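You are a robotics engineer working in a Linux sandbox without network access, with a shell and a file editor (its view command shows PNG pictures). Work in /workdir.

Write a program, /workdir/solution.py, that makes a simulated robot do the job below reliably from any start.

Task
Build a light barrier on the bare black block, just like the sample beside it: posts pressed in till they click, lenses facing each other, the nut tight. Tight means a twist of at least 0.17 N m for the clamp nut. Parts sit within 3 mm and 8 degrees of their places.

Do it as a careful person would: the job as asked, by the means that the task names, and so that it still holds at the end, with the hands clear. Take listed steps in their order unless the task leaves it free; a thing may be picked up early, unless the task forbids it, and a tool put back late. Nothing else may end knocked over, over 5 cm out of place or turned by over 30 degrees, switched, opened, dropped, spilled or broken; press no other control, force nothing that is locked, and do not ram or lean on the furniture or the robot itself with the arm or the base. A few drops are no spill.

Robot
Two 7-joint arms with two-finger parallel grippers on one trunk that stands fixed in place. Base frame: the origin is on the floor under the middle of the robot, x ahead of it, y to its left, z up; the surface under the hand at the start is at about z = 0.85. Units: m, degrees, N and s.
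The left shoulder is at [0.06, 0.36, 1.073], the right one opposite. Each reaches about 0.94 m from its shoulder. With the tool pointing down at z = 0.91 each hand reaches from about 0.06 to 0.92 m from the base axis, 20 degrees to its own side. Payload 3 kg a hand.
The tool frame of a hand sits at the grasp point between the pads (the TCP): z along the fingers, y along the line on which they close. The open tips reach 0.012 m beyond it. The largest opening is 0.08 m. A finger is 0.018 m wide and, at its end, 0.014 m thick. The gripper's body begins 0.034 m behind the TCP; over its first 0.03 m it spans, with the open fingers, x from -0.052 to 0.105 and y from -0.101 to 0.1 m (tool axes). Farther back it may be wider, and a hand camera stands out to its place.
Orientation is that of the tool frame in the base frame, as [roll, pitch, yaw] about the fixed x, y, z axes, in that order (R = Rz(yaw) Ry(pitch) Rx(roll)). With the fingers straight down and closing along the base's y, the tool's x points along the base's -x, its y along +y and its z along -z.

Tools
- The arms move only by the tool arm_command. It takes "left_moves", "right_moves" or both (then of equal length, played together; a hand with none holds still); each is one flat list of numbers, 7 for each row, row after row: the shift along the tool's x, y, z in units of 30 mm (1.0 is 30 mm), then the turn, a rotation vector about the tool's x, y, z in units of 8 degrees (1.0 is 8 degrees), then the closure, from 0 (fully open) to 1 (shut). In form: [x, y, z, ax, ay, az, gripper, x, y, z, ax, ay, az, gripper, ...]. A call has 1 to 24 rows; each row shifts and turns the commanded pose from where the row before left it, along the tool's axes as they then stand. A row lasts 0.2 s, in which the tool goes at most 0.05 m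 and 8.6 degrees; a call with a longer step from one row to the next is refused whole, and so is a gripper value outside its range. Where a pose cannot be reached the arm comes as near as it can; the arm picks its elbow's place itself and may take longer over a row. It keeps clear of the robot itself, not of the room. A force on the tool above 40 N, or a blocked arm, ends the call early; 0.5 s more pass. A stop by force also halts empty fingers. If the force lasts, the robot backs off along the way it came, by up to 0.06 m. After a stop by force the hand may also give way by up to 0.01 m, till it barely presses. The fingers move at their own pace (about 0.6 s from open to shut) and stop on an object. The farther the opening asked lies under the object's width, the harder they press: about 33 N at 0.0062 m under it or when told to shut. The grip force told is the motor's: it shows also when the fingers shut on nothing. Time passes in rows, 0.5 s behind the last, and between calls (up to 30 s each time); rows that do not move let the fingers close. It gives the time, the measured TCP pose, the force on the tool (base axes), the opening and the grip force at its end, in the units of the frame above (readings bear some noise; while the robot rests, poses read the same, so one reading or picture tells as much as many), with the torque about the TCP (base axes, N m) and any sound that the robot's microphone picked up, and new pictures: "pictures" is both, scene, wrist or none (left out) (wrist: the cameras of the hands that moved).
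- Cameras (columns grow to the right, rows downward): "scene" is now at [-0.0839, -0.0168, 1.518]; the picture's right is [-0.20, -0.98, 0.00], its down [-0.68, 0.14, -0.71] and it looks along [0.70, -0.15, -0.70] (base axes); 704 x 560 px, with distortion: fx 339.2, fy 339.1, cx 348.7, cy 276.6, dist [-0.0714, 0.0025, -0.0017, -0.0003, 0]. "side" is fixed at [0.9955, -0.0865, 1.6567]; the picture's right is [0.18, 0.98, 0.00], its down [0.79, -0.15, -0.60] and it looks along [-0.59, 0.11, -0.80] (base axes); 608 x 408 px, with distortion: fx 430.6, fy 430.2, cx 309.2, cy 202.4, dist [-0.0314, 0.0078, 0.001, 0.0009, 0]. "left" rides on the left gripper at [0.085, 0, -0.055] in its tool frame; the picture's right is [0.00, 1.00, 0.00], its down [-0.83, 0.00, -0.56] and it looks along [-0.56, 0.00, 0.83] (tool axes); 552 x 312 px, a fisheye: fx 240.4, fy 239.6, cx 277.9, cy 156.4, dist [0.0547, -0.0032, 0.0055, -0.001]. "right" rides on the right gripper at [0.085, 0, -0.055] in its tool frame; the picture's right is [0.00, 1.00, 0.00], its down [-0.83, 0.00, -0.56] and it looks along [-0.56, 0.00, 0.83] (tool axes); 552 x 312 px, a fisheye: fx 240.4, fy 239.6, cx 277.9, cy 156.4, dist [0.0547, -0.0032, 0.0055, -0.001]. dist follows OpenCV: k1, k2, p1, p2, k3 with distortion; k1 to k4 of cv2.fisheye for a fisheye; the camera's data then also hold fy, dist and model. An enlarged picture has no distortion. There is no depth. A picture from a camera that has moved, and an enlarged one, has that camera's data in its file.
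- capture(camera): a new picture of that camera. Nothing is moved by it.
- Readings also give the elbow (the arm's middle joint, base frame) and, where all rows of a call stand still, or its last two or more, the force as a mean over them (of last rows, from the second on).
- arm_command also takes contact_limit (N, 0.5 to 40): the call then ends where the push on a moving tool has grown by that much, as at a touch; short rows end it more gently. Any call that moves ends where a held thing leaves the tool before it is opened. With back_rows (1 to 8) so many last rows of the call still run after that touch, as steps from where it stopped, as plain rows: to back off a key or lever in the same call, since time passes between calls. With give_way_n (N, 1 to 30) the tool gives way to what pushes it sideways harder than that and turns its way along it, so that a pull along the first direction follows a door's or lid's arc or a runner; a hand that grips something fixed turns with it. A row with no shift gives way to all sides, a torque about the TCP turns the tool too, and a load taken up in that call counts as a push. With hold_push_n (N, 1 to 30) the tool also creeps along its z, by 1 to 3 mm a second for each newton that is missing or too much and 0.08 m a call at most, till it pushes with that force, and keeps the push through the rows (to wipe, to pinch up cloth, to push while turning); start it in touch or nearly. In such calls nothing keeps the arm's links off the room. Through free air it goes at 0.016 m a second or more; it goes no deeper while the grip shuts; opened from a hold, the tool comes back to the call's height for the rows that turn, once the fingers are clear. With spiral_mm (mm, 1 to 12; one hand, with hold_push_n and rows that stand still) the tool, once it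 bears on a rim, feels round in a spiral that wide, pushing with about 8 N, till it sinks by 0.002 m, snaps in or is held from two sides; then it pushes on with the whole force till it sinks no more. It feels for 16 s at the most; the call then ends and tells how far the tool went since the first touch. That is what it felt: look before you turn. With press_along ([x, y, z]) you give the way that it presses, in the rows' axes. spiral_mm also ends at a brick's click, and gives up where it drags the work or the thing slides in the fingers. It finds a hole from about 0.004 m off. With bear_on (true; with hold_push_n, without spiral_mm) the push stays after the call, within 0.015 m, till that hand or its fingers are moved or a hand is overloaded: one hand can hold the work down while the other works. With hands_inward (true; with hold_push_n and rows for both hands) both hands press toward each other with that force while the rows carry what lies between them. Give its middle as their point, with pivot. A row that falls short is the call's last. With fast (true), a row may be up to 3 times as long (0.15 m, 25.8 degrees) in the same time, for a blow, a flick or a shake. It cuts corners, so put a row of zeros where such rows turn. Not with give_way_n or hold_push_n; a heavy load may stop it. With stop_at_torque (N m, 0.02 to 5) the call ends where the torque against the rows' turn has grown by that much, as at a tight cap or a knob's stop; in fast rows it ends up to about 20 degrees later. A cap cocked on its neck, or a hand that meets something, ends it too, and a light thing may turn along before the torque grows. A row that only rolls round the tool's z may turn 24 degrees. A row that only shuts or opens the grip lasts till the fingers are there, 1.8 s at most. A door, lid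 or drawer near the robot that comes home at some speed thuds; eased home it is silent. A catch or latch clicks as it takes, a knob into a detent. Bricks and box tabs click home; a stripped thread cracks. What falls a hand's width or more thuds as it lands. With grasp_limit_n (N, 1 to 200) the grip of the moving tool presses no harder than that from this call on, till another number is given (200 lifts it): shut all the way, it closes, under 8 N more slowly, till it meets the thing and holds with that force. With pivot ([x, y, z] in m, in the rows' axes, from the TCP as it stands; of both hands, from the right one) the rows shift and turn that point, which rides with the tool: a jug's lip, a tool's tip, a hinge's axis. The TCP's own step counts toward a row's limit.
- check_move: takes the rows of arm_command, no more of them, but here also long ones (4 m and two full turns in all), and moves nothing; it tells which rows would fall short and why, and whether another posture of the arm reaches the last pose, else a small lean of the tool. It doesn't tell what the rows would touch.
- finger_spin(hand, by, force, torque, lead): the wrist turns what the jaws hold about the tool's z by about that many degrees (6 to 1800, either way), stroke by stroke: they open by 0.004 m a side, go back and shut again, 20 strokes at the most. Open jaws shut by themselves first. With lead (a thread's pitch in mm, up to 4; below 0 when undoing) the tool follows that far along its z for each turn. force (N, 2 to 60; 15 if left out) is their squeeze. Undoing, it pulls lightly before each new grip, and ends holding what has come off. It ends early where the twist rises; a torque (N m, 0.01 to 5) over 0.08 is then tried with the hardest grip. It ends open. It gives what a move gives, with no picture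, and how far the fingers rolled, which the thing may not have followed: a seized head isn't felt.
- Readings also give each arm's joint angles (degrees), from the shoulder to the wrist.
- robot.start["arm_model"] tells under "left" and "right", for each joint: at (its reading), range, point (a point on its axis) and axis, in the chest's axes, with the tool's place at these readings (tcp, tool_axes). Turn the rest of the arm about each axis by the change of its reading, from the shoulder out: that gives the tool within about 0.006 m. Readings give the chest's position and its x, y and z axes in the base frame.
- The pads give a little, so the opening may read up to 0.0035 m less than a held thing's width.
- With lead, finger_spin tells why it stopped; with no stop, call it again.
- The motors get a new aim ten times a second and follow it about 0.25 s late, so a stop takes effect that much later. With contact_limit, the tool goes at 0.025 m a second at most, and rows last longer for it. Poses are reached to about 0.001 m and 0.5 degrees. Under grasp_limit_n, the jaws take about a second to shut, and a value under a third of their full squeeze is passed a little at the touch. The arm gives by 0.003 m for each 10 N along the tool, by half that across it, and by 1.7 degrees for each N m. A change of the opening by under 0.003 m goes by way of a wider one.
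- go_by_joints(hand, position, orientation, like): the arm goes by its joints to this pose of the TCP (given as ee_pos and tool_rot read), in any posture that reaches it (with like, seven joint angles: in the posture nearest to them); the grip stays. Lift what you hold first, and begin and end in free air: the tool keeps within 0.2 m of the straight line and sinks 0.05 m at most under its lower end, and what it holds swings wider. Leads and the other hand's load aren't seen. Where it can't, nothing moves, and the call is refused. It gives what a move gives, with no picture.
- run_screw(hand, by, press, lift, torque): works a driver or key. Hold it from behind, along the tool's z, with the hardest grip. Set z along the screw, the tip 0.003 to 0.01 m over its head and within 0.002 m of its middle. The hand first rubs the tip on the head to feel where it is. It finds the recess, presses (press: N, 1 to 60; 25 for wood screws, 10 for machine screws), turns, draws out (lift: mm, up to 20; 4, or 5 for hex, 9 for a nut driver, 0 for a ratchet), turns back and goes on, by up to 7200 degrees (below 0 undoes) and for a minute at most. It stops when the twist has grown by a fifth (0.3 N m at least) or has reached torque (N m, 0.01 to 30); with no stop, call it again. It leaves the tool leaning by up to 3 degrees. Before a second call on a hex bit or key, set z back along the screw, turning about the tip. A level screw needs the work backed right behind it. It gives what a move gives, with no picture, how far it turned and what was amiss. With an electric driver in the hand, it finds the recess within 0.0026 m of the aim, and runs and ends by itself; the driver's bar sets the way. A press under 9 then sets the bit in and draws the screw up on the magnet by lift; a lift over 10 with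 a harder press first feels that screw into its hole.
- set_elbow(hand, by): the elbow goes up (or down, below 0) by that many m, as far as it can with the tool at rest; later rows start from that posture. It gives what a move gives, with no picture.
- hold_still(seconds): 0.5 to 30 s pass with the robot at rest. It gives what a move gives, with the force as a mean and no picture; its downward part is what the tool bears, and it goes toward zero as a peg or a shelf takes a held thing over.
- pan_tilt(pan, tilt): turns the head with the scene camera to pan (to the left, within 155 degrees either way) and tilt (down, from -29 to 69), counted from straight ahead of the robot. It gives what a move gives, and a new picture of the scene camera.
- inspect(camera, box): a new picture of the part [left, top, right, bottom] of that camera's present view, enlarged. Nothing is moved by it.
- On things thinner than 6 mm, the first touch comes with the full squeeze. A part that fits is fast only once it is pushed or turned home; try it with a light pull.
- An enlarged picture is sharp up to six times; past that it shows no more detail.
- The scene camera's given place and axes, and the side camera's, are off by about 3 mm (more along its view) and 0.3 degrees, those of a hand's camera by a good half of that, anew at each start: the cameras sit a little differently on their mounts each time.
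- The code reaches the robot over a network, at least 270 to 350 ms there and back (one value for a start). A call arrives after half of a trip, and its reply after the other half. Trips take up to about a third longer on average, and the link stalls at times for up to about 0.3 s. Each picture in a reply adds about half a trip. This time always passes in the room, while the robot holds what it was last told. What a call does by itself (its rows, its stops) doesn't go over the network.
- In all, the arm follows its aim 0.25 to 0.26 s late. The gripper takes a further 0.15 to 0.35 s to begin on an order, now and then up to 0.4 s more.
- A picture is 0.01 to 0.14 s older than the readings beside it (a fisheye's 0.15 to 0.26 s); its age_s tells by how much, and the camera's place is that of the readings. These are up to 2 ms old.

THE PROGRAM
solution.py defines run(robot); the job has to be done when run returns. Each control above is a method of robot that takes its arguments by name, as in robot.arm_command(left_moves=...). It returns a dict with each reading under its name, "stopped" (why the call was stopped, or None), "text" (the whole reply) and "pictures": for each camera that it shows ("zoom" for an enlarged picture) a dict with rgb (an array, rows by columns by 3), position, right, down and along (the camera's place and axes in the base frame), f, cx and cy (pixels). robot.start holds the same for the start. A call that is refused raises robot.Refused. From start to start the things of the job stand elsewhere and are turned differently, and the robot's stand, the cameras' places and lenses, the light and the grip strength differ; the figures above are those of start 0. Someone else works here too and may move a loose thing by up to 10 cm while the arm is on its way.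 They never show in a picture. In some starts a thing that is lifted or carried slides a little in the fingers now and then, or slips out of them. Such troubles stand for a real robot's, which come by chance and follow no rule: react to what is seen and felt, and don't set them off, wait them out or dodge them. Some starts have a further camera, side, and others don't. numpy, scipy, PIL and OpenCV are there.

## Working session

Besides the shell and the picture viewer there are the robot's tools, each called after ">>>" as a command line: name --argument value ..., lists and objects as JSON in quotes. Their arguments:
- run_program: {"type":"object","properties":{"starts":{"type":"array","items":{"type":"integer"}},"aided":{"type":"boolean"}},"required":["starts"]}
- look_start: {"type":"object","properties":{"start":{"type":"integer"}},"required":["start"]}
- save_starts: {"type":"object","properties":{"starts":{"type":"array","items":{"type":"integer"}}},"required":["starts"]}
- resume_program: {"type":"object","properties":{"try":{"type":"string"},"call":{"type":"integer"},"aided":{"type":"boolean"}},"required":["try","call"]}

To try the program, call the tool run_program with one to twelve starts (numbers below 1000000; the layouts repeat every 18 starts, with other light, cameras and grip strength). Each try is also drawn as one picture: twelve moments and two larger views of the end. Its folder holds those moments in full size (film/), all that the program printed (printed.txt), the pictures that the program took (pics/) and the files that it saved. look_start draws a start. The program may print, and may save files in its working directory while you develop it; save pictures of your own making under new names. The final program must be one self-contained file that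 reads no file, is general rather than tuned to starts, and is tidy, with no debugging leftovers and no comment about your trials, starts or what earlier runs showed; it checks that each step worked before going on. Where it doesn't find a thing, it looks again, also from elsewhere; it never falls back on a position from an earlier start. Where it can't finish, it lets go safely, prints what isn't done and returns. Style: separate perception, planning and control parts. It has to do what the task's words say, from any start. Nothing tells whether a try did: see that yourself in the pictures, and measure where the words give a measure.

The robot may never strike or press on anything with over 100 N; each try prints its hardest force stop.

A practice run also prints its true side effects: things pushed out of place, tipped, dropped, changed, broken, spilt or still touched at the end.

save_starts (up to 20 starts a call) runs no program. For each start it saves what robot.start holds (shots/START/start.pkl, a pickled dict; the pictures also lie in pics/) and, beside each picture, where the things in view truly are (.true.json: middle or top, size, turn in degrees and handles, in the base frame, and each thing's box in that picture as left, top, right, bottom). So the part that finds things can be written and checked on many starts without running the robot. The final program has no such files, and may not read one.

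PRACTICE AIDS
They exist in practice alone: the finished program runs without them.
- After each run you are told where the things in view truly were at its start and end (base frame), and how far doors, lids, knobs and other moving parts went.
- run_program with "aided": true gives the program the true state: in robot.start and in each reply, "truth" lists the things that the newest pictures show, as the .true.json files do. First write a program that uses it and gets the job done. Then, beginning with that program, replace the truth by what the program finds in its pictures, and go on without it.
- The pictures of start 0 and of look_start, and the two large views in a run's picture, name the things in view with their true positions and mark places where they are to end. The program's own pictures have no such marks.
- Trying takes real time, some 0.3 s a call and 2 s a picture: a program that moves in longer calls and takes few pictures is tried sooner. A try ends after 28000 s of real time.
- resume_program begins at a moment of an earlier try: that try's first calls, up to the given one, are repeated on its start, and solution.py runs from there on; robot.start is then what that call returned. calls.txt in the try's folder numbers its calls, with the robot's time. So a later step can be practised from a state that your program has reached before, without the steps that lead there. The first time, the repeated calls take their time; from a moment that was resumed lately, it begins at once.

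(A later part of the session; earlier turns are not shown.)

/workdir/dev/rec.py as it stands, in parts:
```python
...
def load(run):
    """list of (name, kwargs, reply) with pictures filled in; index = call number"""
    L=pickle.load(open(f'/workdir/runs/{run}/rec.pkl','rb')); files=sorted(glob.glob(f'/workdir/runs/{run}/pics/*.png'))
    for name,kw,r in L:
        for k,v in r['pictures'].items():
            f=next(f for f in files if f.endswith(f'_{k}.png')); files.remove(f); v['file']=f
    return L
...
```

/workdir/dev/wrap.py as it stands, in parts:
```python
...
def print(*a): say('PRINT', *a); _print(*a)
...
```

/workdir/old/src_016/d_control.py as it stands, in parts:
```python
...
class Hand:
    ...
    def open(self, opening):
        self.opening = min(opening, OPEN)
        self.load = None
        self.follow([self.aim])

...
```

```bash
cd /workdir && cat src/e_job.py | tail -n +331; cat dev/wrap.py; cat dev/ev.py
```

```text
                raise Trouble(f'the {part.name} is not where it was')
            source = world.loose[part] = fit.pose
        return source

    def examine_load(self, hand):
        """Notes it if a coloured part has slid or swung in the fingers."""
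        part, held = hand.load
        if part is not POST:
            believed = hand.pose @ held
            picture = hand.look(part.middle(believed), 0.5 * norm(np.ptp(part.hull, axis=0)) + 12)
            fit = fit_held(picture, part, hand.pose, believed)
            if fit.share > 0.5 and (norm(part.middle(fit.pose) - part.middle(believed)) > 1.1
                                    or twist(fit.pose, believed) > 2):
                hand.load = part, inv(hand.pose) @ fit.pose

    def height_above(self, hand, part, seat):
        """How far above a seat on the block a coloured part stands, or infinite if it does not show there."""
        pose = self.world.block @ seat
        picture = self.look(hand, part.middle(pose), 45, pose)
        fit = fit_part([picture], part, pose, SCREWING)
        return fit.values[2] if fit.share > 0.4 else np.inf


class Builder:
    """Takes the parts to the block, one after the other."""

    def __init__(self, robot):
        self.hands = {side: Hand(robot, side) for side in SHOULDERS}
        self.scout = Scout(robot, self.hands)
        self.world = self.scout.world
        self.setbacks = (Trouble, robot.Refused)
        self.tight = False

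    def build(self):
        scout = self.scout
        for step in (scout.get_bearings, scout.examine_sample, scout.take_stock, scout.examine_holder):
            self.persist(step)
        for part, seat in self.world.design:
            self.persist(self.mount, part, seat)
            if part is NUT:
                self.persist(self.run_nut_down)
        self.persist(self.tighten_nut)

    def persist(self, step, *arguments):
        for attempts_left in reversed(range(ATTEMPTS)):
            try:
                self.free_hands()
                return step(*arguments)
            except self.setbacks as trouble:
                if not attempts_left:
                    raise
                print(f'Trying again: {trouble}.')

    def free_hands(self):
        """Lays down what a hand still holds, and notes where a part has fallen."""
        for hand in self.hands.values():
            if hand.load:
                spot = plan_put_down(hand.side, hand.aim, hand.load, hand.width, self.world)
                self.set_down(hand, hand.load[0].resting(hand.pose @ hand.load[1]) if spot is None else spot)
            if hand.lost:
                part, pose = hand.lost
                self.world.loose[part], hand.lost = part.resting(pose), None
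            if hand.opening == 0:
                hand.release()

    def finish(self):
        """Lets go of everything, takes the hands away and returns what is not done."""
        for step in (self.free_hands, self.free_hands, *[self.scout.clear_view] * 2):
            with contextlib.suppress(*self.setbacks):
                step()
        missing = [part.name for part, seat in self.world.design
                   if not any(seat is done for _, done in self.world.mounted)]
        return [f'mounting the {", ".join(missing)}'] * bool(missing) + ['tightening the nut'] * (not self.tight)

    # ---- Taking a part to its seat ----

    def mount(self, part, seat):
        world, scout = self.world, self.scout
        rest = raised(seat, THREAD_LENGTH * (part is NUT))
        for _ in range(8):
            sources = scout.sources_of(part)
            if part is not POST and sits_in(part, inv(world.block) @ sources[0], rest, 1.5):
                break
            transfer = plan_step(part, sources, world.block @ rest, world, scout.side_costs())
            hand = scout.call(transfer.side)
            if transfer.dragged:
                self.drag(hand, part, transfer)
                continue
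            self.pick(hand, part, transfer)
            if not transfer.final:
                self.lift(hand)
                self.set_down(hand, transfer.target)
                continue
            self.insert(hand, part, transfer)
            if part in HEADS or tilt_of(transfer.target) > 1:   # only a look from several sides tells how it sits
                continue
            if part is POST or abs(scout.height_above(hand, part, inv(world.block) @ transfer.target)) < 2.5:
                break
        else:
            raise Trouble(f'the {part.name} cannot be held in a way that suits its seat')
        world.loose.pop(part, None)
        world.mounted.append((part, seat))

    def pick(self, hand, part, transfer):
        world, grasp, source = self.world, transfer.grasp, transfer.source
        tool, place = source @ grasp.in_part, transfer.target @ grasp.in_part
        world.mishaps.append(tool)      # till the part is in the fingers
        hand.opening = min(grasp.width + FINGER_ROOM, OPEN)
        tips = headroom(tool, hand_boxes(hand.opening)[:4])
        hand.travel(backed_off(tool, carry(source, part.hull)[:, 2].max() - TABLE + 15 - tips), world.obstacles())
        if not hand.can_reach([tool, raised(tool, 50), raised(place, 50), place]):
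            world.mishaps.append(place)
            self.scout.park()
            raise Trouble(f'the {hand.side} arm cannot take the {part.name} that way')
        source = self.scout.recheck(hand, part, source)
        if not hand.feel_to(backed_off(source @ grasp.in_part, max(6 - tips, 2))):
            raise Trouble(f'the fingers met something on their way to the {part.name}')
        source = self.scout.recheck(hand, part, source)
        hand.settle(source @ grasp.in_part, 0.5)
        hand.shut()
        least = grasp.width if grasp.square else np.ptp(part.corners, axis=0).min()
        if not least - 3 < hand.width < grasp.width + 2:
            raise Trouble(f'the fingers did not close on the {part.name}')
        x, _, z = carry(inv(hand.pose), (source @ grasp.in_part)[:3, 3])
        hand.load = part, frame(x, 0, z) @ inv(grasp.in_part)
        world.take(part, source)
        world.mishaps.pop()

    def drag(self, hand, part, transfer):
        """Draws a part along under the shut fingertips."""
        tool = transfer.source @ transfer.grasp.in_part
        self.world.mishaps.append(tool)
        hand.opening = 0
        hand.travel(backed_off(tool, 25), self.world.obstacles())
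        if not hand.feel_to(backed_off(tool, 3)):
            raise Trouble(f'the fingers met something on their way to the {part.name}')
        hand.settle(backed_off(tool, 3), 0.8)
        hand.press(4)
        hand.press(4, shift=(transfer.target - transfer.source)[:3, 3])
        self.world.loose[part] = transfer.target
        hand.withdraw()

    def lift(self, hand):
        """Lifts the part in the hand clear. If it is caught, it stays where it is."""
        part, held = hand.load
        clear = raised(hand.aim, 25)
        if not (hand.feel_to(clear) or hand.feel_to(clear)):    # a first stop may only be a push that ends
            self.world.loose[part] = hand.pose @ held
            hand.release()
            raise Trouble(f'the {part.name} is caught')

    def set_down(self, hand, spot):
        part, held = hand.load
        hand.travel(raised(spot, 15) @ inv(held), self.world.obstacles())
        self.scout.examine_load(hand)
        if awkwardness(hand.side, spot @ inv(hand.load[1]), hand.width, self.world.obstacles(), 0) < np.inf:
            held = hand.load[1]
        hand.feel_to(raised(spot, -2) @ inv(held))
        self.world.loose[part] = part.resting(spot)
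        hand.release()
        hand.withdraw()

    def insert(self, hand, part, transfer):
        """Presses the part in the hand into its seat and lets go."""
        world = self.world
        seat, source = inv(world.block) @ transfer.target, inv(world.block) @ transfer.source
        planned = transfer.target @ transfer.grasp.in_part
        engaged = sits_in(part, source, seat, ENTRY[part] - 1)
        hand.snapped = False
        for spiral in (2, 2, 4, 6):
            if not engaged:
                self.lift(hand)
                self.approach(hand, part, seat, planned)
            if self.press_home(hand, part, seat, spiral):
                hand.release()
                if part is not POST:
                    world.loose[part] = world.block @ seat
                hand.withdraw()
                return
            if hand.hindered:
                break
            engaged = False
        world.mishaps.append(planned)
        self.lift(hand)
        raise Trouble(f'the {part.name} does not go into its seat')

    def approach(self, hand, part, seat, planned):
        """Brings the part in the hand to just above the place where it begins to engage."""
        world = self.world

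        def above(height):
            return raised(world.block @ seat, height) @ inv(hand.load[1])

        hand.travel(above(ENTRY[part] + 18), world.obstacles())
        self.scout.examine_block(hand)
        self.scout.examine_load(hand)
        if ((apart(above(0), planned) > 6 or twist(above(0), planned) > 4)
                and awkwardness(hand.side, above(0), hand.width - 2, world.obstacles(), 0) == np.inf):
            raise Trouble(f'the {part.name} has to be taken hold of anew')
        if apart(hand.aim, above(ENTRY[part] + 18)) > 10:
            hand.travel(above(ENTRY[part] + 18), world.obstacles())
        height = ENTRY[part] + 2.5
        if not hand.feel_to(above(height)):
            height += hand.pose[2, 3] - above(height)[2, 3] + 2.5
        self.scout.examine_load(hand)
        hand.settle(above(height), 0.4)

    def press_home(self, hand, part, seat, spiral):
        """Presses the part in the hand down. Returns whether it is home; a post tells that by its click."""
        def height():
            return (inv(self.world.block @ seat) @ hand.pose @ hand.load[1])[2, 3]

        if not (part is POST and hand.snapped):
            hand.press(6, spiral)
        if part is POST:
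            if not hand.snapped and not hand.hindered and height() < ENTRY[POST]:
                hand.press(20)
            return hand.snapped
        self.scout.examine_load(hand)
        return abs(height()) < 2

    # ---- Turning the nut ----

    def reach_nut(self, stroke):
        """Brings open fingers round the nut. Returns the hand and the pose at which its strokes begin."""
        world = self.world
        side, start = plan_nut_grip(stroke, world, self.scout.side_costs())
        hand = self.scout.call(side)
        hand.opening = NUT_WIDTH + 10
        hand.travel(raised(start, 35), world.obstacles())
        before = world.block
        self.scout.examine_block(hand)
        start = frame(*((world.block - before) @ NUT_SEAT)[:3, 3]) @ start
        if apart(hand.aim, raised(start, 35)) > 5 or not hand.feel_to(start):
            raise Trouble('the fingers did not get round the nut')
        return hand, start

    @staticmethod
    def grip_nut(hand, start, force):
        """Turns back to the beginning of a stroke and takes hold of the nut."""
        turned = (heading_of(start) - heading_of(hand.aim) + 30) % 360 - 30
        if turned > 1:
            hand.roll(-turned, 24)
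        hand.settle(start, 0.5)
        hand.shut(force)
        if abs(hand.width - NUT_WIDTH) > 3:
            raise Trouble('the fingers did not close on the nut')

    def run_nut_down(self):
        """Spins the nut down its thread with a light grip, till it meets the strap."""
        hand, start = self.reach_nut(240)
        for stroke in range(14):
            self.grip_nut(hand, start, 8)
            met = hand.twist_against(0.08, 240, 20)
            hand.release(10)
            if (met or stroke > 8) and abs(self.scout.height_above(hand, NUT, NUT_SEAT)) < 1:
                hand.withdraw()
                return
        raise Trouble('the nut does not go down')

    def tighten_nut(self):
        """Turns the nut with the hardest grip, till two grips have met the torque."""
        hand, start = self.reach_nut(36)
        met = 0
        for torque in TORQUES:
            self.grip_nut(hand, start, 200)
            met += hand.twist_against(torque, 36, 1.5)
            hand.release(10)
            if met == 2:
                self.tight = True
                hand.withdraw()
                return
        raise Trouble('the nut does not get tight')


def run(robot):
    builder = Builder(robot)
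    try:
        builder.build()
    except Exception as trouble:    # whatever it is, the hands have to let go
        print(f'Giving up: {trouble}.')
    undone = builder.finish()
    print(f'Not done: {"; ".join(undone)}.' if undone else 'The light barrier is built.')


# ---------------- dev only ----------------
import pickle, time, traceback
np.set_printoptions(precision=1, suppress=True, linewidth=200)
LOG, TEXT, REPLAY = [], [], False
TNAME = {AMPLIFIER: 'fibre amplifier', STRAP: 'clamp strap', NUT: 'clamp nut', SENDER: 'sender head', RECEIVER: 'receiver head', POST: 'acrylic post'}
class Rec:
    def __init__(s, robot):
        s._r = robot; s.start = robot.start; s.Refused = robot.Refused; s.truth = []; s.t = 0
        s._keep('start', {}, robot.start)
    def _keep(s, name, kw, r):
        s.t = r.get('t', s.t)
        if r.get('pictures'): s.truth = r.get('truth') or []
        if REPLAY: return
        c = dict(r); c['pictures'] = {}
        for k, v in (r.get('pictures') or {}).items():
            v = dict(v); v['sum'] = int(v.pop('rgb').sum()); c['pictures'][k] = v
        LOG.append((name, kw, c))
    def __getattr__(s, name):
        f = getattr(s._r, name)
        def g(**kw):
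            r = f(**kw); s._keep(name, kw, r); s.n += 1
            extra = [l[:110] for l in r['text'].split('\n') if 'heard' in l]
            if name != 'inspect' and (r.get('stopped') or extra):
                o = {k: v for k, v in kw.items() if 'moves' not in k and k != 'press_along'}
                say('   ', o, (r.get('stopped') or '')[:150], extra)
            return r
        return g
    n = 0
R = None
def say(*a): TEXT.append(f'{R.t:6.1f} #{R.n} ' + ' '.join(map(str, a)))
def terr(name, pose, mid, per=360):
    c = carry(pose, mid); ts = [t for t in R.truth if t['name'] == name and 'centre' in t]
    if not ts: return '?'
    t = min(ts, key=lambda t: norm(np.array(t['centre']) * 1e3 - c))
    return f"{c - np.array(t['centre']) * 1e3} {wrap(yaw_of(pose) - t.get('yaw', 0), per):.1f}" + (f" tilt {t['tilt']}" if t.get('tilt') else '')
def perr(part, pose):
    return terr(TNAME[part], pose, part.box.mean(0), 15 if part is NUT else 180 if part is POST else 360)
def hook(owner, name, after):
    get = (lambda: owner[name]) if isinstance(owner, dict) else (lambda: getattr(owner, name))
    try: f = get()
    except (KeyError, AttributeError): return
    def g(*a, **k):
        try: r = f(*a, **k)
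        except Trouble as e:
            if not getattr(e, 'said', 0): say('TROUBLE', name, e); e.said = 1
            raise
        m = after(r, *a, **k)
        if m: say(name, m)
        return r
    owner.__setitem__(name, g) if isinstance(owner, dict) else setattr(owner, name, g)
G = globals()
def berr(w): return terr('barrier block', w.block, [0, 0, 34])
def lean_of(T): return np.degrees(np.arcsin(np.clip(T[:3, 2] @ frame(yaw=heading_of(T))[:3, 0], -1, 1)))
QUIET = [0]
def quiet(owner, name):
    f = owner[name] if isinstance(owner, dict) else getattr(owner, name)
    def g(*a, **k):
        QUIET[0] += 1
        try: return f(*a, **k)
        finally: QUIET[0] -= 1
    owner.__setitem__(name, g) if isinstance(owner, dict) else setattr(owner, name, g)
for n in ('locate_part', 'locate_block', 'read_sample'): quiet(G, n)
quiet(Scout, 'note_neighbours')
_plan_step = plan_step
def plan_step(part, sources, seat, world, side_costs):
    if SIMDROPS.get('drag', 0) > 0 and part is POST and POST in world.loose and tilt_of(sources[0]) > 60:
        move = Move(part, sources[0], seat, world, side_costs); ways = list(move.ways_out())
        move.ways_out = lambda: [w for w in ways if norm(w[0]) > 25]
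        drag = move.drag()
        if drag:
            SIMDROPS['drag'] -= 1
            return drag
    return _plan_step(part, sources, seat, world, side_costs)
hook(G, 'fit_camera_mount', lambda r, *a, **k: f'{np.round(r.values[:6] * [1, 1, 1, 10, 10, 10], 1)} {r.share:.2f}')
for n in ('fit_block', 'locate_block'):
    hook(G, n, lambda r, *a, **k: not QUIET[0] and f"{r.values} {r.share:.2f} n{r.matched} err {terr('barrier block', r.pose, [0, 0, 34])}")
hook(G, 'fit_holder', lambda r, *a, **k: f"{r.share:.2f} n{r.matched} err {terr('post holder', r.pose, [0, 0, 10], 180)}")
hook(G, 'fit_part', lambda r, p, part, *a, **k: not QUIET[0] and f'{part.colour} {r.values} {r.share:.2f} err {perr(part, r.pose)}')
hook(G, 'fit_held', lambda r, p, part, *a, **k: f'{part.colour} {r.values} {r.share:.2f} err {perr(part, r.pose)}')
hook(G, 'locate_part', lambda r, s, part: f'{part.colour} n{len(s)} {r.share:.2f} tilt {tilt_of(r.pose):.0f}')
hook(G, 'locate_post', lambda r, p, near, reach, *a: f'near {near} reach {reach} score {r[1]:.0f} tilt {tilt_of(r[0]):.0f} at {POST.middle(r[0])} err {perr(POST, r[0])}')
hook(G, 'plan_step', lambda r, part, src, seat, *a, **k: r and f'{part.name} {r.side} cost {r.cost:.1f} lean {lean_of(r.source @ r.grasp.in_part):.0f} tilt {180 - tilt_of(r.target @ r.grasp.in_part):.0f} at {r.grasp.in_part[:3, 3]} {"" if r.final else "DRAG " + str((r.target - r.source)[:2, 3]) + str(part.middle(r.source)) if r.dragged else "RELAY"}')
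hook(Scout, 'survey', lambda r, s, *a: ' '.join(f'{p.colour}{P[:2, 3]}' for p, P in s.world.loose.items()))
hook(Scout, 'find_base', lambda r, s, name, *a: f'{name} {r[:2, 3]} {yaw_of(r):.0f}')
for n in ('search_block', 'search_holder'): hook(G, n, lambda r, *a, **k: not QUIET[0] and f'{r[0][:2, 3]} {yaw_of(r[0]):.0f} {r[1]:.2f}')
hook(Scout, 'take_stock', lambda r, s: f'shift {s.scene.shift} bare {len(s.world.bare_table)} block {berr(s.world)} {s.calibrated}')
hook(Scout, 'examine_sample', lambda r, s: terr('sample barrier', s.world.sample, [0, 0, 50]) + str([p.colour for p, _ in s.world.design]))
hook(Scout, 'examine_part', lambda r, s, part: f'{part.colour} face {face_of(r)} tilt {tilt_of(r):.0f} err {perr(part, r)}')
hook(Scout, 'examine_post', lambda r, s: f'face {face_of(r)} tilt {tilt_of(r):.0f} err {perr(POST, r)}')
hook(Scout, 'height_above', lambda r, s, h, part, seat: f'{part.colour} {r:.1f} err {perr(part, s.world.block @ seat)}')
hook(Scout, 'examine_load', lambda r, s, h, *a, **k: h.load and f'w{h.width:.1f} true-off {perr(h.load[0], h.pose @ h.load[1])}')
for n in ('examine_holder', 'examine_block', 'calibrate', 'view', 'recheck'): hook(Scout, n, lambda *a, **k: None)
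for n in ('drag', 'pick', 'insert', 'set_down', 'tighten_nut', 'run_nut_down', 'mount'): hook(Builder, n, lambda *a, **k: 'done')
hook(Hand, 'can_reach', lambda r, *a, **k: not r and 'NO')
hook(Hand, 'press', lambda r, h, *a, **k: f'{a} snap {h.snapped} z {(h.pose @ h.load[1])[2, 3] - TABLE if h.load else 0:.1f}')
hook(Hand, 'settle', lambda r, h, g, *a, **k: (apart(g, h.pose) > 1 or twist(g, h.pose) > 0.8) and f'left {h.pose[:3, 3] - g[:3, 3]} {twist(g, h.pose):.1f}')
hook(Hand, 'twist_against', lambda r, h, t, a, st: f'{t} -> {r:d} wind {wind_of(h.side, h.pose):.0f} w{h.width:.1f} nut {[(t["centre"][2], t["yaw"]) for t in R.truth if t["name"] == "clamp nut"]}')
_build = Builder.build
def dev_build(s):
    try: _build(s)
    except Exception:
        say(traceback.format_exc()); raise
Builder.build = dev_build
SIMDROPS = {}
_travel = Hand.travel
def sim_travel(h, goal, obstacles):
    part = h.load and h.load[0]
    if part and SIMDROPS.get(part, 0) > 0 and apart(h.aim, goal) > 60:
        SIMDROPS[part] -= 1
        corners = plan_route(h.side, h.aim, goal, obstacles, max(h.width, h.opening), h.load)
        poses = through(h.side, corners, 25, 8)[1:-1]
        n = int(SIMRNG.uniform(0.0, 0.7) * len(poses)) + 1
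        h.follow(poses[:n])
        lost = (part, h.pose @ h.load[1]); h.load = None; h.opening = min(h.width + 14, OPEN)
        h.follow(poses[n:n + 2] or [h.aim]); h.lost = lost
        say('SIMDROP', part.name, lost[1][:3, 3])
        raise Trouble(f'the {part.name} slipped out of the fingers')
    return _travel(h, goal, obstacles)
Hand.travel = sim_travel
SIMRNG = None
def sim_plan(robot):
    global SIMRNG
    SIMRNG = np.random.default_rng(int(robot.start['pictures']['scene']['rgb'].sum()) % 100000)
    SIMDROPS.update(SIMWANTED)
SIMWANTED = {}
_mount = Builder.mount
def sim_mount(s, part, seat):
    if SIMWANTED.get('stop') is part: raise Hopeless('stop')
    return _mount(s, part, seat)
Builder.mount = sim_mount
_run = run
_print = print
def print(*a): say('PRINT', *a); _print(*a)
def run(robot):
    global R
    sim_plan(robot); R = Rec(robot)
    try: _run(R)
    except Exception:
        say(traceback.format_exc()); _print(traceback.format_exc()[-600:])
    _print('t', R.t, 'calls', R.n)
    if not REPLAY:
        pickle.dump(LOG, open('rec.pkl', 'wb')); open('log.txt', 'w').write('\n'.join(TEXT) + '\n')
import sys,re,glob,numpy as np
for f in sum((sorted(glob.glob(f'runs/{a}*/log.txt'),key=lambda p:int(re.search(r'start(\d+)',p)[1])) for a in sys.argv[1:]),[]):
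    out=[]; part=''; last=0
    for l in open(f):
        m=re.match(r'\s*([\d.]+) #(\d+) (.*)',l)
        if not m: continue
        n,l=m[2],m[3]
        if l.startswith('plan_step'):
            w=l.split(); i=w.index('cost'); part=w[i-2][:3] if w[i-2]!='head' else w[1][:3]; last=0
            out.append(f'|{part}{w[i-1][0].upper()}'+(f' l{w[i+3]}' if w[i+3] not in('0','-0') else '')+(f' t{w[i+5]}' if abs(int(w[i+3]))!=int(w[i+5]) else '')+(' rel' if 'RELAY' in l else ''))
        elif l.startswith('examine_load') and 'true-off [' in l:
            v=np.array(l.split('true-off [')[1].split(']')[0].split(),float); t=int((re.search(r'tilt (\d+)',l) or [0,0])[1])
            if abs(np.linalg.norm(v)+t/2-last)>1.8: out.append(f'#{n} off({np.hypot(*v[:2]):.1f},{v[2]:.1f},t{t})'); last=np.linalg.norm(v)+t/2
        elif 'left the tool' in l: out.append(f'#{n} DROP')
        elif l.startswith('TROUBLE'): out.append(f'#{n} <{l[8:70]}>')
        elif l.startswith('press'): out.append('p'+('S' if 'True' in l else '')+re.search(r'z ([-\d.]+)',l)[1])
        elif l.startswith('twist_against 0.2'): out.append('T'+l.split()[1][2:]+':'+l.split()[3])
        elif l.startswith('SIMDROP'): out.append(f'#{n} SIM')
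        elif 'Traceback' in l: out.append('CRASH')
        elif l.startswith('PRINT') and 'again' not in l: out.append(l[6:60])
    print(f.split('/')[1],' '.join(out))
```

```bash
cd /workdir && cp -r src old/src_033; grep -l "pop" runs/*/log.txt; for f in $(grep -l "pop" runs/*/log.txt); do echo "== $f"; grep -n -B6 -A14 "pop" $f | cut -c1-210; done | head -220
```

```text
runs/020_start15/log.txt
runs/020_start4/log.txt
runs/024_start8/log.txt
runs/030_start142/log.txt
runs/032_start16/log.txt
== runs/020_start15/log.txt
145- 524.9 #264 pick done
146- 529.8 #267 fit_block [-0.2 -0.1 -0.  -0.   0.  -0. ] 1.00 n53 err [ 0.4 -0.6  0. ] 0.1
147- 529.8 #268 fit_held red [ 0.6  0.2 -0.3  0.1  0.6 -0.1] 0.82 err [-0.1 -0.3  0.9] 0.1
148- 529.8 #268 examine_load w14.8 true-off [ 0.4 -0.9  0.7] 0.2
149- 533.0 #270 fit_held red [ 0.3  0.1 -0.4  0.1  0.5 -0.1] 0.83 err [-0.4 -0.3  0.4] 0.1
150- 533.0 #270 examine_load w14.8 true-off [-0.1 -0.7  0.1] 0.2
151: 539.5 #271     {'hold_push_n': 6, 'spiral_mm': 2} stopped in row 5 (left hand): it sank and bears again, or is held from two sides; the commanded pose is now the measured one ['heard: pop']
152- 539.5 #271 press (6, 2) snap False z 80.0
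153- 539.5 #272 fit_held red [ 0.3 -0.1 -0.5  0.   0.5 -0. ] 0.78 err [-0.6 -0.4  0.5] 0.4
154- 539.5 #272 examine_load w14.8 true-off [-0.2 -0.6  0. ] 0.4
155- 543.5 #275 fit_part red [-0.1 -0.  -0.6  0.   0.   0. ] 1.00 err [ 0.7 -0.6 -0.6] 0.1
156- 543.5 #275 height_above red -0.6 err [ 0.8 -0.6  0. ] 0.1
157- 543.5 #275 insert done
158- 543.5 #275 mount done
159- 550.4 #279 locate_part blue n2 0.92 tilt 0
160- 550.4 #279 examine_part blue face 0 tilt 0 err [ 0.7 -0.3  0. ] -0.1
161- 550.4 #279 plan_step receiver head left cost 7.0 lean -29 tilt 29 at [ 0.   0.  25.9] 
162- 558.6 #282 fit_part blue [-0.3  0.1  0.   0.1  0.  -0. ] 0.88 err [ 0.4 -0.2  0. ] 0.0
163- 561.6 #284 fit_part blue [-0.2  0.   0.   0.3 -0.  -0. ] 0.88 err [ 0.3 -0.2  0. ] 0.4
164- 567.0 #288 pick done
165- 572.5 #291 fit_block [ 0.   0.5  0.   0.2 -0.   0. ] 1.00 n51 err [ 0.7 -0.2  0. ] 0.3
== runs/020_start4/log.txt
127- 472.4 #260 pick done
128- 479.6 #263 fit_block [-0.   0.1 -0.   0.3 -0.   0. ] 1.00 n54 err [-0.1 -0.6  0. ] 0.3
129- 479.6 #264 fit_held red [ 0.2  0.1  0.1  0.   0.3 -0. ] 0.92 err [-0.6  0.3 -0.5] 0.2
130- 479.6 #264 examine_load w15.0 true-off [-0.5  0.  -0.4] 0.2
131- 482.2 #266 fit_held red [ 0.1  0.4  0.   0.1  0.3 -0.2] 0.87 err [-0.3  0.6  0.3] 0.3
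132- 482.2 #266 examine_load w15.0 true-off [-0.4  0.2  0.3] 0.4
133: 489.7 #268     {'hold_push_n': 6, 'spiral_mm': 2} stopped in row 5 (right hand): it sank and bears again, or is held from two sides; the commanded pose is now the measured one ['heard: pop']
134- 489.7 #268 press (6, 2) snap False z 80.0
135- 489.7 #269 fit_held red [ 0.1  0.2  0.2  0.1  0.2 -0.1] 0.87 err [ 0.   0.1 -0.2] -0.1 tilt 1
136- 489.7 #269 examine_load w15.0 true-off [-0.1 -0.1 -0. ] 0.0 tilt 1
137- 493.1 #272 fit_part red [-0.  -0.  -0.3 -0.  -0.   0. ] 1.00 err [-0.3  0.5 -0.3] 0.3
138- 493.1 #272 height_above red -0.3 err [-0.3  0.5  0. ] 0.3
139- 493.1 #272 insert done
140- 493.1 #272 mount done
141- 500.9 #276 locate_part blue n2 0.82 tilt 179
142- 509.0 #279 locate_part blue n3 0.81 tilt 2
143- 514.9 #281 locate_part blue n3 0.86 tilt 1
144- 514.9 #281 examine_part blue face 0 tilt 0 err [0.3 0.4 0. ] 0.5
145- 514.9 #281 plan_step receiver head right cost 2.8 lean 0 tilt 0 at [ 0.  0. 23.] 
146- 518.4 #284 fit_part blue [ 0.1 -0.  -0.  -0.1 -0.  -0. ] 0.98 err [0.4 0.4 0. ] 0.4
147- 521.0 #286 fit_part blue [-0.  -0.  -0.  -0.6 -0.  -0. ] 0.93 err [0.4 0.4 0. ] -0.1
== runs/024_start8/log.txt
165- 801.7 #381 pick done
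166- 806.8 #384 fit_block [ 0.3 -0.1 -0.   0.1 -0.  -0. ] 0.95 n75 err [ 0.1 -0.7  0. ] 0.1
167- 806.8 #385 fit_held red [-0.   0.3  0.1  0.   0.2 -0.1] 0.82 err [ 0.  -0.2 -0.5] -0.0 tilt 1
168- 806.8 #385 examine_load w15.1 true-off [ 0.3 -0.  -0.4] 0.0 tilt 1
169- 809.6 #387 fit_held red [ 2.3  0.1  0.  -0.   4.9  0. ] 0.85 err [ 0.1 -0.1 -0.2] 0.1 tilt 1
170- 809.6 #387 examine_load w15.1 true-off [ 0.1 -0.1 -0.2] 0.1 tilt 1
171: 822.6 #393     {'hold_push_n': 6, 'spiral_mm': 2} stopped in row 5 (right hand): it sank and bears again, or is held from two sides; the commanded pose is now the measured one ['heard: pop']
172- 822.6 #393 press (6, 2) snap False z 81.4
173- 822.6 #394 fit_held red [ 0.4  0.1 -0.3  0.   1.9 -0.1] 0.78 err [ 0.4 -2.  -0.1] -0.1 tilt 9
174- 822.6 #394 examine_load w15.1 true-off [ 0.1 -1.2 -0.6] -0.0 tilt 9
175- 826.4 #396 insert done
176- 841.8 #402 locate_part red n2 1.00 tilt 179
177- 848.9 #404 locate_part red n3 0.98 tilt 1
178- 852.9 #406 locate_part red n3 0.85 tilt 0
179- 852.9 #406 examine_part red face 0 tilt 0 err [0.1 0.2 0.2] 1.5
180- 852.9 #406 mount done
181- 864.6 #410 locate_part blue n2 0.93 tilt 1
182- 874.1 #413 locate_part blue n3 0.71 tilt 0
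183- 874.1 #413 examine_part blue face 0 tilt 0 err [0.1 0.5 0. ] -0.0
184- 874.1 #413 plan_step receiver head left cost 7.3 lean -22 tilt 22 at [-4.  -0.  25.5] 
185- 880.1 #416 fit_part blue [-0.1 -0.4  0.  -0.6  0.  -0. ] 0.87 err [0.  0.2 0. ] -0.6
== runs/030_start142/log.txt
142- 508.7 #269 pick done
143- 514.2 #272 fit_block [ 0.1  0.4 -0.  -0.1 -0.  -0. ] 0.89 n75 err [-0.4  0.   0. ] 0.4
144- 514.2 #273 fit_held red [ 0.3  0.2  0.   0.   0.3 -0.1] 0.87 err [-0.5 -0.2  0.6] -0.6
145- 514.2 #273 examine_load w15.2 true-off [-0.  -0.2  0.6] -0.6
146- 517.0 #275 fit_held red [ 0.2  0.1 -0.1  0.   0.3 -0. ] 0.87 err [-0.5  0.2  0.5] -0.6
147- 517.0 #275 examine_load w15.2 true-off [-0.2  0.2  0.3] -0.6
148: 525.2 #277     {'hold_push_n': 6, 'spiral_mm': 2} stopped in row 5 (right hand): it sank and bears again, or is held from two sides; the commanded pose is now the measured one ['heard: pop']
149- 525.2 #277 press (6, 2) snap False z 79.7
150- 525.2 #278 fit_held red [ 0.2  0.1 -0.8  0.   0.3 -0. ] 0.87 err [-1.  -0.1  0.5] -0.1 tilt 1
151- 525.2 #278 examine_load w15.2 true-off [-0.7  0.1 -0.3] -0.1 tilt 1
152- 528.5 #280 insert done
153- 535.9 #285 locate_part red n2 0.87 tilt 179
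154- 535.9 #285 examine_part red face 0 tilt 1 err [-0.2 -0.2  0.3] -0.3
155- 535.9 #285 mount done
156- 544.1 #289 locate_part blue n2 0.88 tilt 179
157- 544.1 #289 examine_part blue face 0 tilt 0 err [-0.4 -0.2  0. ] 1.1
158- 544.1 #289 plan_step receiver head right cost 3.4 lean 0 tilt 0 at [ 0.  0. 23.] 
159- 549.0 #292 fit_part blue [-0.1 -0.2  0.  -0.9 -0.  -0. ] 0.98 err [-0.5 -0.4  0. ] 0.2
160- 551.7 #294 fit_part blue [ 0.2 -0.   0.  -0.2 -0.  -0. ] 1.00 err [-0.3 -0.4  0. ] -0.0
161- 558.7 #300 pick done
162- 563.9 #302     {} stopped in row 11 (right hand): the held thing left the tool; the commanded pose is now the measured one ['heard: thud']
== runs/032_start16/log.txt
122- 472.1 #237 fit_holder 0.55 n89 err [ 0.2 -0.1  0. ] -0.3
123- 475.4 #239 pick done
124- 481.9 #242 fit_block [ 0.4  0.  -0.  -0.  -0.  -0. ] 1.00 n66 err [-0.4  0.4  0. ] 0.0
125- 481.9 #242 examine_load w15.0 true-off [ 0.9  0.7 13.9] 0.2 tilt 1
126- 484.5 #243     {'contact_limit': 8} stopped in row 4 (right hand): the force on the tool changed by as much as was asked; the commanded pose now lies on the row's line, as far along as t ['heard: snap']
127- 484.5 #243 examine_load w15.0 true-off [0.3 0.5 1. ] 0.0 tilt 1
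128: 486.7 #245     {}  ['heard: pop']
129- 490.8 #248 insert done
130- 490.8 #248 mount done
131- 494.7 #251 search_holder [706.  -76.2] 135 0.81
132- 494.7 #251 fit_holder 0.76 n136 err [0.6 0.1 0. ] 0.2
133- 494.7 #251 plan_step post right cost 1.7 lean 0 tilt 0 at [ 0.  0. 34.] 
134- 499.9 #254 fit_holder 0.47 n79 err [ 2.4 -1.9  0. ] 0.2
135- 504.0 #256 fit_holder 0.53 n63 err [ 0.5 -0.1  0. ] 0.1
136- 511.7 #262 pick done
137- 518.1 #265 fit_block [-0.1  0.7  0.  -0.1  0.   0. ] 1.00 n64 err [ 0.1 -0.1  0. ] -0.0
138- 518.1 #265 examine_load w15.5 true-off [ 0.3 -0.   0.6] -0.2
139- 520.6 #266 examine_load w15.5 true-off [  0.8   0.3 -15.5] -0.2
140- 526.6 #269     {'hold_push_n': 6, 'spiral_mm': 2} stopped in row 5 (right hand): it sank and bears again, or is held from two sides; the commanded pose is now the measured one ['heard: snap']
141- 526.6 #269 press (6, 2) snap True z 28.3
142- 530.0 #271 insert done
```

```bash
cd /workdir && ls runs/032_start16 runs/032_start16/film | head -40; sed -n 238,252p runs/032_start16/calls.txt | cut -c1-330; cat dev/rec.py
```

```text
runs/032_start16:
calls.txt
film
film.png
log.txt
pics
printed.txt
rec.pkl
solution.py

runs/032_start16/film:
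00_0s.png
01_21s.png
02_65s.png
03_94s.png
04_131s.png
05_158s.png
06_244s.png
07_311s.png
08_434s.png
09_546s.png
10_702s.png
11_704s.png
238 473.9 s arm_command
239 475.4 s arm_command
240 477.4 s arm_command
241 481.9 s arm_command
242 482.3 s inspect
243 484.5 s arm_command
244 485.6 s arm_command
245 486.7 s arm_command
246 487.8 s arm_command
247 489.3 s arm_command
248 490.8 s arm_command
249 492.8 s arm_command
250 494.7 s arm_command
251 495.1 s inspect
252 499.9 s arm_command
import sys,pickle,glob,json,cv2,numpy as np
def load(run):
    """list of (name, kwargs, reply) with pictures filled in; index = call number"""
    L=pickle.load(open(f'/workdir/runs/{run}/rec.pkl','rb')); files=sorted(glob.glob(f'/workdir/runs/{run}/pics/*.png'))
    for name,kw,r in L:
        for k,v in r['pictures'].items():
            f=next(f for f in files if f.endswith(f'_{k}.png')); files.remove(f); v['file']=f
    return L
def fill(r):
    for v in r['pictures'].values():
        if 'rgb' not in v: v['rgb']=cv2.imread(v['file'])[...,::-1].copy()
    return r
if __name__=='__main__':
    L=load(sys.argv[1])
    if sys.argv[2]=='pic':
        from mont import mont
        mont([next(iter(L[int(i)][2]['pictures'].values()))['file'] for i in sys.argv[4:]],'/workdir/pics/a.png',int(sys.argv[3]),1600)
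    else:
        for i in range(int(sys.argv[2]),min(int(sys.argv[3])+1,len(L))):
            n,kw,r=L[i]; s=next((k[:-6] for k in kw if k.endswith('_moves')),None)
            if s: print(i,len(kw[s+'_moves'])//7,{k:v for k,v in kw.items() if 'moves' not in k},r['t'],r[s+'_ee_pos'],r[s+'_tool_rot'],r[s+'_ft_force'],r[s+'_grip_width'],r[s+'_joint angles'],[l[:260] for l in r['text'].split('\n') if not l.startswith(('t:','left_','right_','chest','head pan'))])
            else: print(i,n,kw)
```

```bash
cd /workdir && python3 - <<'E'
import pickle,glob,collections
cnt=collections.Counter()
for f in sorted(glob.glob('runs/0[23]*/rec.pkl')):
    try: L=pickle.load(open(f,'rb'))
    except Exception as e: print(f,e); continue
    ev=[]
    for i,(n,kw,r) in enumerate(L):
        h=r.get('heard')
        if h and n!='inspect':
            cnt[str(h)]+=1
            if 'thud' not in str(h): ev.append((i,str(h)))
    print(f.split('/')[1],ev)
print(cnt)
E
```

```text
020_start10 [(189, 'snap'), (211, 'snap')]
020_start15 [(204, 'snap'), (226, 'snap'), (271, 'pop')]
020_start16 []
020_start2 [(191, 'snap'), (209, 'snap')]
020_start3 []
020_start4 [(220, 'snap'), (241, 'snap'), (268, 'pop')]
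020_start6 [(214, 'snap'), (230, 'snap')]
020_start9 [(206, 'snap'), (222, 'snap')]
022_start0 [(259, 'snap'), (471, 'snap')]
022_start1 [(240, 'snap'), (265, 'snap')]
022_start11 []
022_start12 []
022_start13 []
022_start5 []
022_start7 [(224, 'snap'), (244, 'snap')]
022_start8 []
024_start0 [(268, 'snap'), (293, 'snap')]
024_start11 [(238, 'snap'), (260, 'snap')]
024_start12 [(231, 'snap'), (255, 'snap')]
024_start13 [(330, 'snap'), (356, 'snap')]
024_start14 [(301, 'snap'), (327, 'snap')]
024_start17 [(252, 'snap'), (274, 'snap')]
024_start5 [(313, 'snap'), (335, 'snap')]
024_start8 [(314, 'snap'), (339, 'snap'), (393, 'pop')]
030_start103 [(225, 'snap'), (247, 'snap')]
030_start112 [(224, 'snap'), (243, 'snap')]
030_start114 [(220, 'snap'), (246, 'snap')]
030_start121 [(229, 'snap'), (250, 'snap')]
030_start125 [(237, 'snap'), (259, 'snap')]
030_start132 []
030_start135 [(245, 'snap'), (268, 'snap')]
030_start137 [(222, 'snap'), (244, 'snap')]
030_start142 [(233, 'snap'), (252, 'snap'), (277, 'pop')]
030_start149 [(231, 'snap'), (253, 'snap')]
030_start177 [(235, 'snap'), (260, 'snap')]
030_start25 [(231, 'snap'), (254, 'snap')]
031_start0 []
031_start10 []
031_start114 []
031_start132 []
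031_start16 []
031_start24 []
031_start28 []
031_start3 []
031_start6 []
031_start7 []
032_start0 [(252, 'snap'), (269, 'snap')]
032_start132 [(315, 'snap'), (341, 'snap')]
032_start135 [(246, 'snap'), (272, 'snap')]
032_start149 [(214, 'snap'), (236, 'snap')]
032_start16 [(243, 'snap'), (245, 'pop'), (269, 'snap'), (298, 'snap')]
032_start177 [(213, 'snap'), (231, 'snap')]
032_start28 [(227, 'snap'), (253, 'snap')]
032_start6 [(263, 'snap'), (282, 'snap')]
Counter({'snap': 73, 'pop': 5, 'thud': 4})
```

```bash
cd /workdir/dev && for a in "020_start15 268 274" "020_start4 264 271" "024_start8 386 396" "030_start142 273 280" "032_start16 240 248" "032_start16 294 301"; do echo "=== $a"; python3 rec.py $a | cut -c1-620; done
```

```text
=== 020_start15 268 274
268 inspect {'camera': 'left', 'box': [215, 166, 340, 291]}
269 4 {'contact_limit': 8} 533.0 [0.4919, 0.1828, 0.9641] [-179.8, 0.2, 141.2] [0.7, 0.3, 0.1] 0.0148 [8.1, -5.0, 14.2, 141.7, 2.1, 43.0, -18.1] ["left joints allow a turn about the tool's z of: [190.0, -140.0]"]
270 inspect {'camera': 'left', 'box': [215, 166, 340, 291]}
271 5 {'hold_push_n': 6, 'press_along': [1.2246467991473532e-16, -2.662796574185492e-32, 1.0], 'spiral_mm': 2} 539.5 [0.4907, 0.1828, 0.953] [179.9, 0.3, 141.4] [-0.2, 0.1, -0.3] 0.0148 [8.1, -3.9, 14.3, 142.5, 1.4, 41.0, -17.2] ["left joints allow a turn about the tool's z of: [190.0, -130.0]", 'the left tool went since the first touch: [-0.0013, -0.0003, -0.0001]', 'heard: pop', 'stopped in row 5 (left hand): it sank and bears again, or is held from two sides; the commanded pose is now the measured one']
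272 inspect {'camera': 'left', 'box': [215, 166, 340, 291]}
273 1 {} 542.0 [0.4908, 0.1827, 0.9531] [179.9, 0.3, 141.4] [0.2, 0.8, 0.3] 0.027 [8.1, -3.9, 14.3, 142.6, 1.4, 40.9, -17.2] ["left joints allow a turn about the tool's z of: [190.0, -130.0]"]
274 3 {} 543.5 [0.4906, 0.1831, 0.9882] [179.9, 0.4, 141.4] [-0.6, 0.0, -0.7] 0.027 [8.3, -7.9, 14.0, 140.9, 2.6, 46.5, -18.1] ["left joints allow a turn about the tool's z of: [190.0, -140.0]"]
=== 020_start4 264 271
264 inspect {'camera': 'right', 'box': [215, 165, 340, 291]}
265 4 {'contact_limit': 8} 482.2 [0.6158, 0.0848, 0.9634] [179.9, 0.1, 136.4] [0.4, -0.5, -0.5] 0.015 [80.6, 53.5, -61.4, 81.6, 47.5, 72.8, 58.9] ["right joints allow a turn about the tool's z of: [60.0, -290.0]"]
266 inspect {'camera': 'right', 'box': [215, 165, 340, 291]}
267 1 {} 483.8 [0.615, 0.085, 0.9647] [179.9, 0.1, 136.4] [-0.4, -0.1, -0.3] 0.015 [80.8, 53.3, -61.5, 81.8, 47.4, 72.8, 59.0] ["right joints allow a turn about the tool's z of: [60.0, -290.0]"]
268 5 {'hold_push_n': 6, 'press_along': [1.2246467991473532e-16, -2.961647354846216e-33, 0.9999999999999999], 'spiral_mm': 2} 489.7 [0.6141, 0.0844, 0.9531] [179.4, -0.1, 136.0] [0.7, -0.1, 0.3] 0.015 [80.8, 53.2, -60.4, 83.2, 47.7, 70.8, 58.9] ["right joints allow a turn about the tool's z of: [60.0, -290.0]", 'the right tool went since the first touch: [-0.0007, -0.0007, 0.0]', 'heard: pop', 'stopped in row 5 (right hand): it sank and bears again, or is held from two sides; the commanded pose is now the measured one']
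269 inspect {'camera': 'right', 'box': [215, 165, 340, 291]}
270 1 {} 491.6 [0.6142, 0.0845, 0.9531] [179.4, -0.1, 136.0] [0.4, -0.4, -0.2] 0.0274 [80.8, 53.2, -60.4, 83.2, 47.7, 70.8, 58.9] ["right joints allow a turn about the tool's z of: [60.0, -290.0]"]
271 3 {} 493.1 [0.6139, 0.0838, 0.9877] [179.4, -0.1, 136.0] [-0.8, -0.2, -0.4] 0.0274 [80.9, 50.7, -61.6, 81.8, 45.4, 73.6, 60.0] ["right joints allow a turn about the tool's z of: [60.0, -290.0]"]
=== 024_start8 386 396
386 4 {'contact_limit': 8} 809.6 [0.5365, 0.2084, 0.9664] [-179.8, 0.1, -57.0] [-0.1, 0.5, -0.9] 0.0151 [51.5, 41.0, -2.1, 73.6, 1.5, 65.2, -73.8] ["right joints allow a turn about the tool's z of: [210.0, -150.0]"]
387 inspect {'camera': 'right', 'box': [215, 165, 340, 291]}
388 2 {} 811.6 [0.5337, 0.2123, 0.9654] [179.9, -10.1, -57.0] [-0.3, 0.5, 0.3] 0.0151 [56.3, 44.4, -5.5, 67.6, -6.0, 71.6, -68.7] ["right joints allow a turn about the tool's z of: [200.0, -150.0]"]
389 1 {} 812.6 [0.5352, 0.2103, 0.9638] [180.0, -10.1, -57.1] [-0.3, -1.0, -0.7] 0.0151 [56.1, 44.4, -5.6, 67.9, -6.0, 71.3, -68.9] ["right joints allow a turn about the tool's z of: [200.0, -150.0]"]
390 1 {} 813.6 [0.5352, 0.2115, 0.9651] [180.0, -10.1, -57.1] [0.1, 0.1, -0.4] 0.0151 [56.1, 44.5, -5.5, 67.5, -6.0, 71.6, -68.8] ["right joints allow a turn about the tool's z of: [200.0, -150.0]"]
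391 1 {} 814.7 [0.5341, 0.2116, 0.9636] [180.0, -10.1, -57.1] [0.1, -0.3, 0.6] 0.0151 [56.2, 44.4, -5.5, 67.9, -6.0, 71.3, -68.7] ["right joints allow a turn about the tool's z of: [200.0, -150.0]"]
392 1 {} 815.7 [0.5354, 0.2114, 0.9645] [180.0, -10.1, -57.1] [0.8, -1.1, -0.4] 0.0151 [56.1, 44.6, -5.5, 67.5, -6.0, 71.5, -68.8] ["right joints allow a turn about the tool's z of: [200.0, -150.0]"]
393 5 {'hold_push_n': 6, 'press_along': [-0.1768775087597034, -0.004126411510281948, 0.9842242222293703], 'spiral_mm': 2} 822.6 [0.5343, 0.2111, 0.9543] [-179.7, -9.4, -57.1] [-0.6, 0.4, -0.4] 0.0151 [55.6, 44.3, -4.8, 69.4, -5.9, 69.3, -68.7] ["right joints allow a turn about the tool's z of: [200.0, -150.0]", 'the right tool went since the first touch: [-0.0004, -0.0009, -0.0016]', 'heard: pop', 'stopped in row 5 (right hand): it sank and bears again, or is held from two sides; the commanded pose is now the measured one']
394 inspect {'camera': 'right', 'box': [215, 166, 340, 292]}
395 1 {} 825.0 [0.5342, 0.2114, 0.9544] [-179.7, -9.4, -57.0] [-0.3, -0.1, 0.8] 0.0268 [55.6, 44.3, -4.9, 69.4, -6.0, 69.3, -68.6] ["right joints allow a turn about the tool's z of: [200.0, -150.0]"]
396 3 {} 826.4 [0.5327, 0.2122, 0.9893] [-179.7, -9.4, -57.0] [-0.8, -1.8, -0.3] 0.0268 [55.6, 42.6, -4.5, 67.1, -6.1, 73.2, -68.9] ["right joints allow a turn about the tool's z of: [200.0, -150.0]"]
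=== 030_start142 273 280
273 inspect {'camera': 'right', 'box': [214, 164, 340, 291]}
274 4 {'contact_limit': 8} 517.0 [0.6068, -0.0257, 0.9654] [-180.0, 0.0, -145.6] [1.3, 0.2, -0.6] 0.0152 [12.4, 23.5, 21.1, 104.3, -10.2, 54.0, 3.6] ["right joints allow a turn about the tool's z of: [120.0, -240.0]"]
275 inspect {'camera': 'right', 'box': [214, 164, 340, 291]}
276 1 {} 518.8 [0.6072, -0.0257, 0.9651] [-180.0, 0.1, -145.6] [0.0, -0.3, 0.4] 0.0152 [12.4, 23.6, 21.1, 104.2, -10.2, 54.0, 3.6] ["right joints allow a turn about the tool's z of: [120.0, -240.0]"]
277 5 {'hold_push_n': 6, 'press_along': [1.224646799147353e-16, 6.510071641166236e-33, 1.0], 'spiral_mm': 2} 525.2 [0.6063, -0.026, 0.9528] [179.8, 0.6, -146.1] [-0.5, -0.8, 1.1] 0.0152 [12.5, 24.1, 20.8, 105.6, -10.3, 51.6, 4.0] ["right joints allow a turn about the tool's z of: [120.0, -240.0]", 'the right tool went since the first touch: [-0.0013, -0.0007, -0.0001]', 'heard: pop', 'stopped in row 5 (right hand): it sank and bears again, or is held from two sides; the commanded pose is now the measured one']
278 inspect {'camera': 'right', 'box': [214, 164, 340, 291]}
279 1 {} 527.1 [0.6064, -0.0259, 0.9528] [179.8, 0.7, -146.0] [-0.2, 0.5, -0.8] 0.0272 [12.5, 24.1, 20.8, 105.6, -10.3, 51.5, 4.0] ["right joints allow a turn about the tool's z of: [120.0, -240.0]"]
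280 3 {} 528.5 [0.6066, -0.027, 0.9886] [179.8, 0.7, -146.0] [0.2, 0.3, -0.3] 0.0272 [12.0, 21.3, 21.4, 104.1, -8.9, 55.6, 3.1] ["right joints allow a turn about the tool's z of: [120.0, -240.0]"]
=== 032_start16 240 248
240 6 {'contact_limit': 8} 477.4 [0.7299, -0.1014, 0.9172] [179.9, 0.2, 127.7] [-0.2, -0.6, -0.1] 0.015 [32.7, 40.1, -14.9, 84.1, 11.2, 57.1, 67.4] ["right joints allow a turn about the tool's z of: [60.0, -300.0]"]
241 17 {} 481.9 [0.6736, -0.0185, 0.9398] [-180.0, 0.0, -144.8] [0.1, -0.4, -0.3] 0.015 [28.1, 34.5, 1.3, 88.4, -0.8, 57.1, -5.6] ["right joints allow a turn about the tool's z of: [140.0, -220.0]"]
242 inspect {'camera': 'right', 'box': [182, 0, 463, 281]}
243 4 {'contact_limit': 8} 484.5 [0.673, -0.0187, 0.9269] [179.9, -0.4, -145.0] [2.0, 0.4, 0.4] 0.015 [28.1, 35.6, 1.3, 88.6, -0.9, 56.2, -5.4] ["right joints allow a turn about the tool's z of: [140.0, -220.0]", 'heard: snap', "stopped in row 4 (right hand): the force on the tool changed by as much as was asked; the commanded pose now lies on the row's line, as far along as the tool got"]
244 1 {} 485.6 [0.6729, -0.0187, 0.9269] [-180.0, -0.3, -145.0] [5.5, 2.4, -5.4] 0.015 [28.1, 35.5, 1.3, 88.8, -0.9, 56.0, -5.4] ["right joints allow a turn about the tool's z of: [140.0, -220.0]"]
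245 1 {} 486.7 [0.6723, -0.0186, 0.9321] [-179.9, 0.0, -144.9] [1.8, -0.5, 0.6] 0.015 [28.1, 34.8, 1.3, 89.2, -1.0, 56.0, -5.4] ["right joints allow a turn about the tool's z of: [140.0, -220.0]", 'heard: pop']
246 1 {} 487.8 [0.6725, -0.0187, 0.9299] [-180.0, -0.1, -144.9] [0.3, -1.3, -0.5] 0.015 [28.1, 35.1, 1.3, 89.0, -0.9, 55.9, -5.4] ["right joints allow a turn about the tool's z of: [140.0, -220.0]"]
247 1 {} 489.3 [0.6725, -0.0187, 0.9299] [-180.0, -0.1, -144.9] [-0.3, -0.4, -0.5] 0.0274 [28.1, 35.1, 1.3, 89.0, -0.9, 55.9, -5.4] ["right joints allow a turn about the tool's z of: [140.0, -220.0]"]
248 3 {} 490.8 [0.6723, -0.0198, 0.9647] [-180.0, -0.1, -144.9] [0.5, -0.4, -0.3] 0.0274 [27.9, 32.5, 1.5, 87.9, -0.9, 59.7, -5.5] ["right joints allow a turn about the tool's z of: [140.0, -220.0]"]
=== 032_start16 294 301
294 1 {} 567.9 [0.6737, -0.0188, 0.9639] [-180.0, 0.0, -145.0] [0.0, -0.7, 0.8] 0.0154 [25.4, 33.0, 4.5, 87.3, -2.8, 59.7, -4.4] ["right joints allow a turn about the tool's z of: [130.0, -220.0]"]
295 1 {} 569.0 [0.673, -0.0185, 0.9639] [-180.0, 0.0, -144.9] [-0.1, 0.1, -0.1] 0.0154 [25.5, 32.9, 4.5, 87.6, -2.8, 59.6, -4.4] ["right joints allow a turn about the tool's z of: [130.0, -220.0]"]
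296 1 {} 570.0 [0.6735, -0.0178, 0.9645] [-180.0, 0.0, -144.9] [-0.5, -0.5, -1.2] 0.0154 [25.5, 33.0, 4.5, 87.2, -2.8, 59.9, -4.3] ["right joints allow a turn about the tool's z of: [130.0, -220.0]"]
297 1 {} 571.1 [0.6737, -0.0182, 0.9635] [-180.0, 0.0, -144.9] [0.5, 0.4, 0.3] 0.0154 [25.5, 33.0, 4.5, 87.4, -2.8, 59.7, -4.4] ["right joints allow a turn about the tool's z of: [130.0, -220.0]"]
298 5 {'hold_push_n': 6, 'press_along': [1.224646799147353e-16, -4.623565066067301e-33, 0.9999999999999999], 'spiral_mm': 2} 573.9 [0.6735, -0.0188, 0.9529] [179.8, 0.1, -145.0] [-0.3, -0.8, 0.2] 0.0154 [25.3, 33.6, 4.6, 88.1, -2.7, 58.3, -4.5] ["right joints allow a turn about the tool's z of: [140.0, -220.0]", 'the right tool went since the first touch: [-0.0005, 0.0001, -0.0007]', 'heard: snap', 'stopped in row 5 (right hand): it sank and bears again, or is held from two sides; the commanded pose is now the measured one']
299 inspect {'camera': 'right', 'box': [214, 165, 341, 292]}
300 1 {} 576.8 [0.6735, -0.0188, 0.9529] [179.8, 0.1, -145.0] [-0.1, 0.7, -0.4] 0.027 [25.3, 33.6, 4.6, 88.1, -2.7, 58.3, -4.5] ["right joints allow a turn about the tool's z of: [140.0, -220.0]"]
301 3 {} 578.3 [0.6731, -0.0186, 0.9877] [179.8, 0.1, -145.0] [0.1, 0.1, 0.3] 0.027 [25.2, 31.4, 4.8, 86.4, -2.6, 62.2, -4.5] ["right joints allow a turn about the tool's z of: [130.0, -220.0]"]
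```

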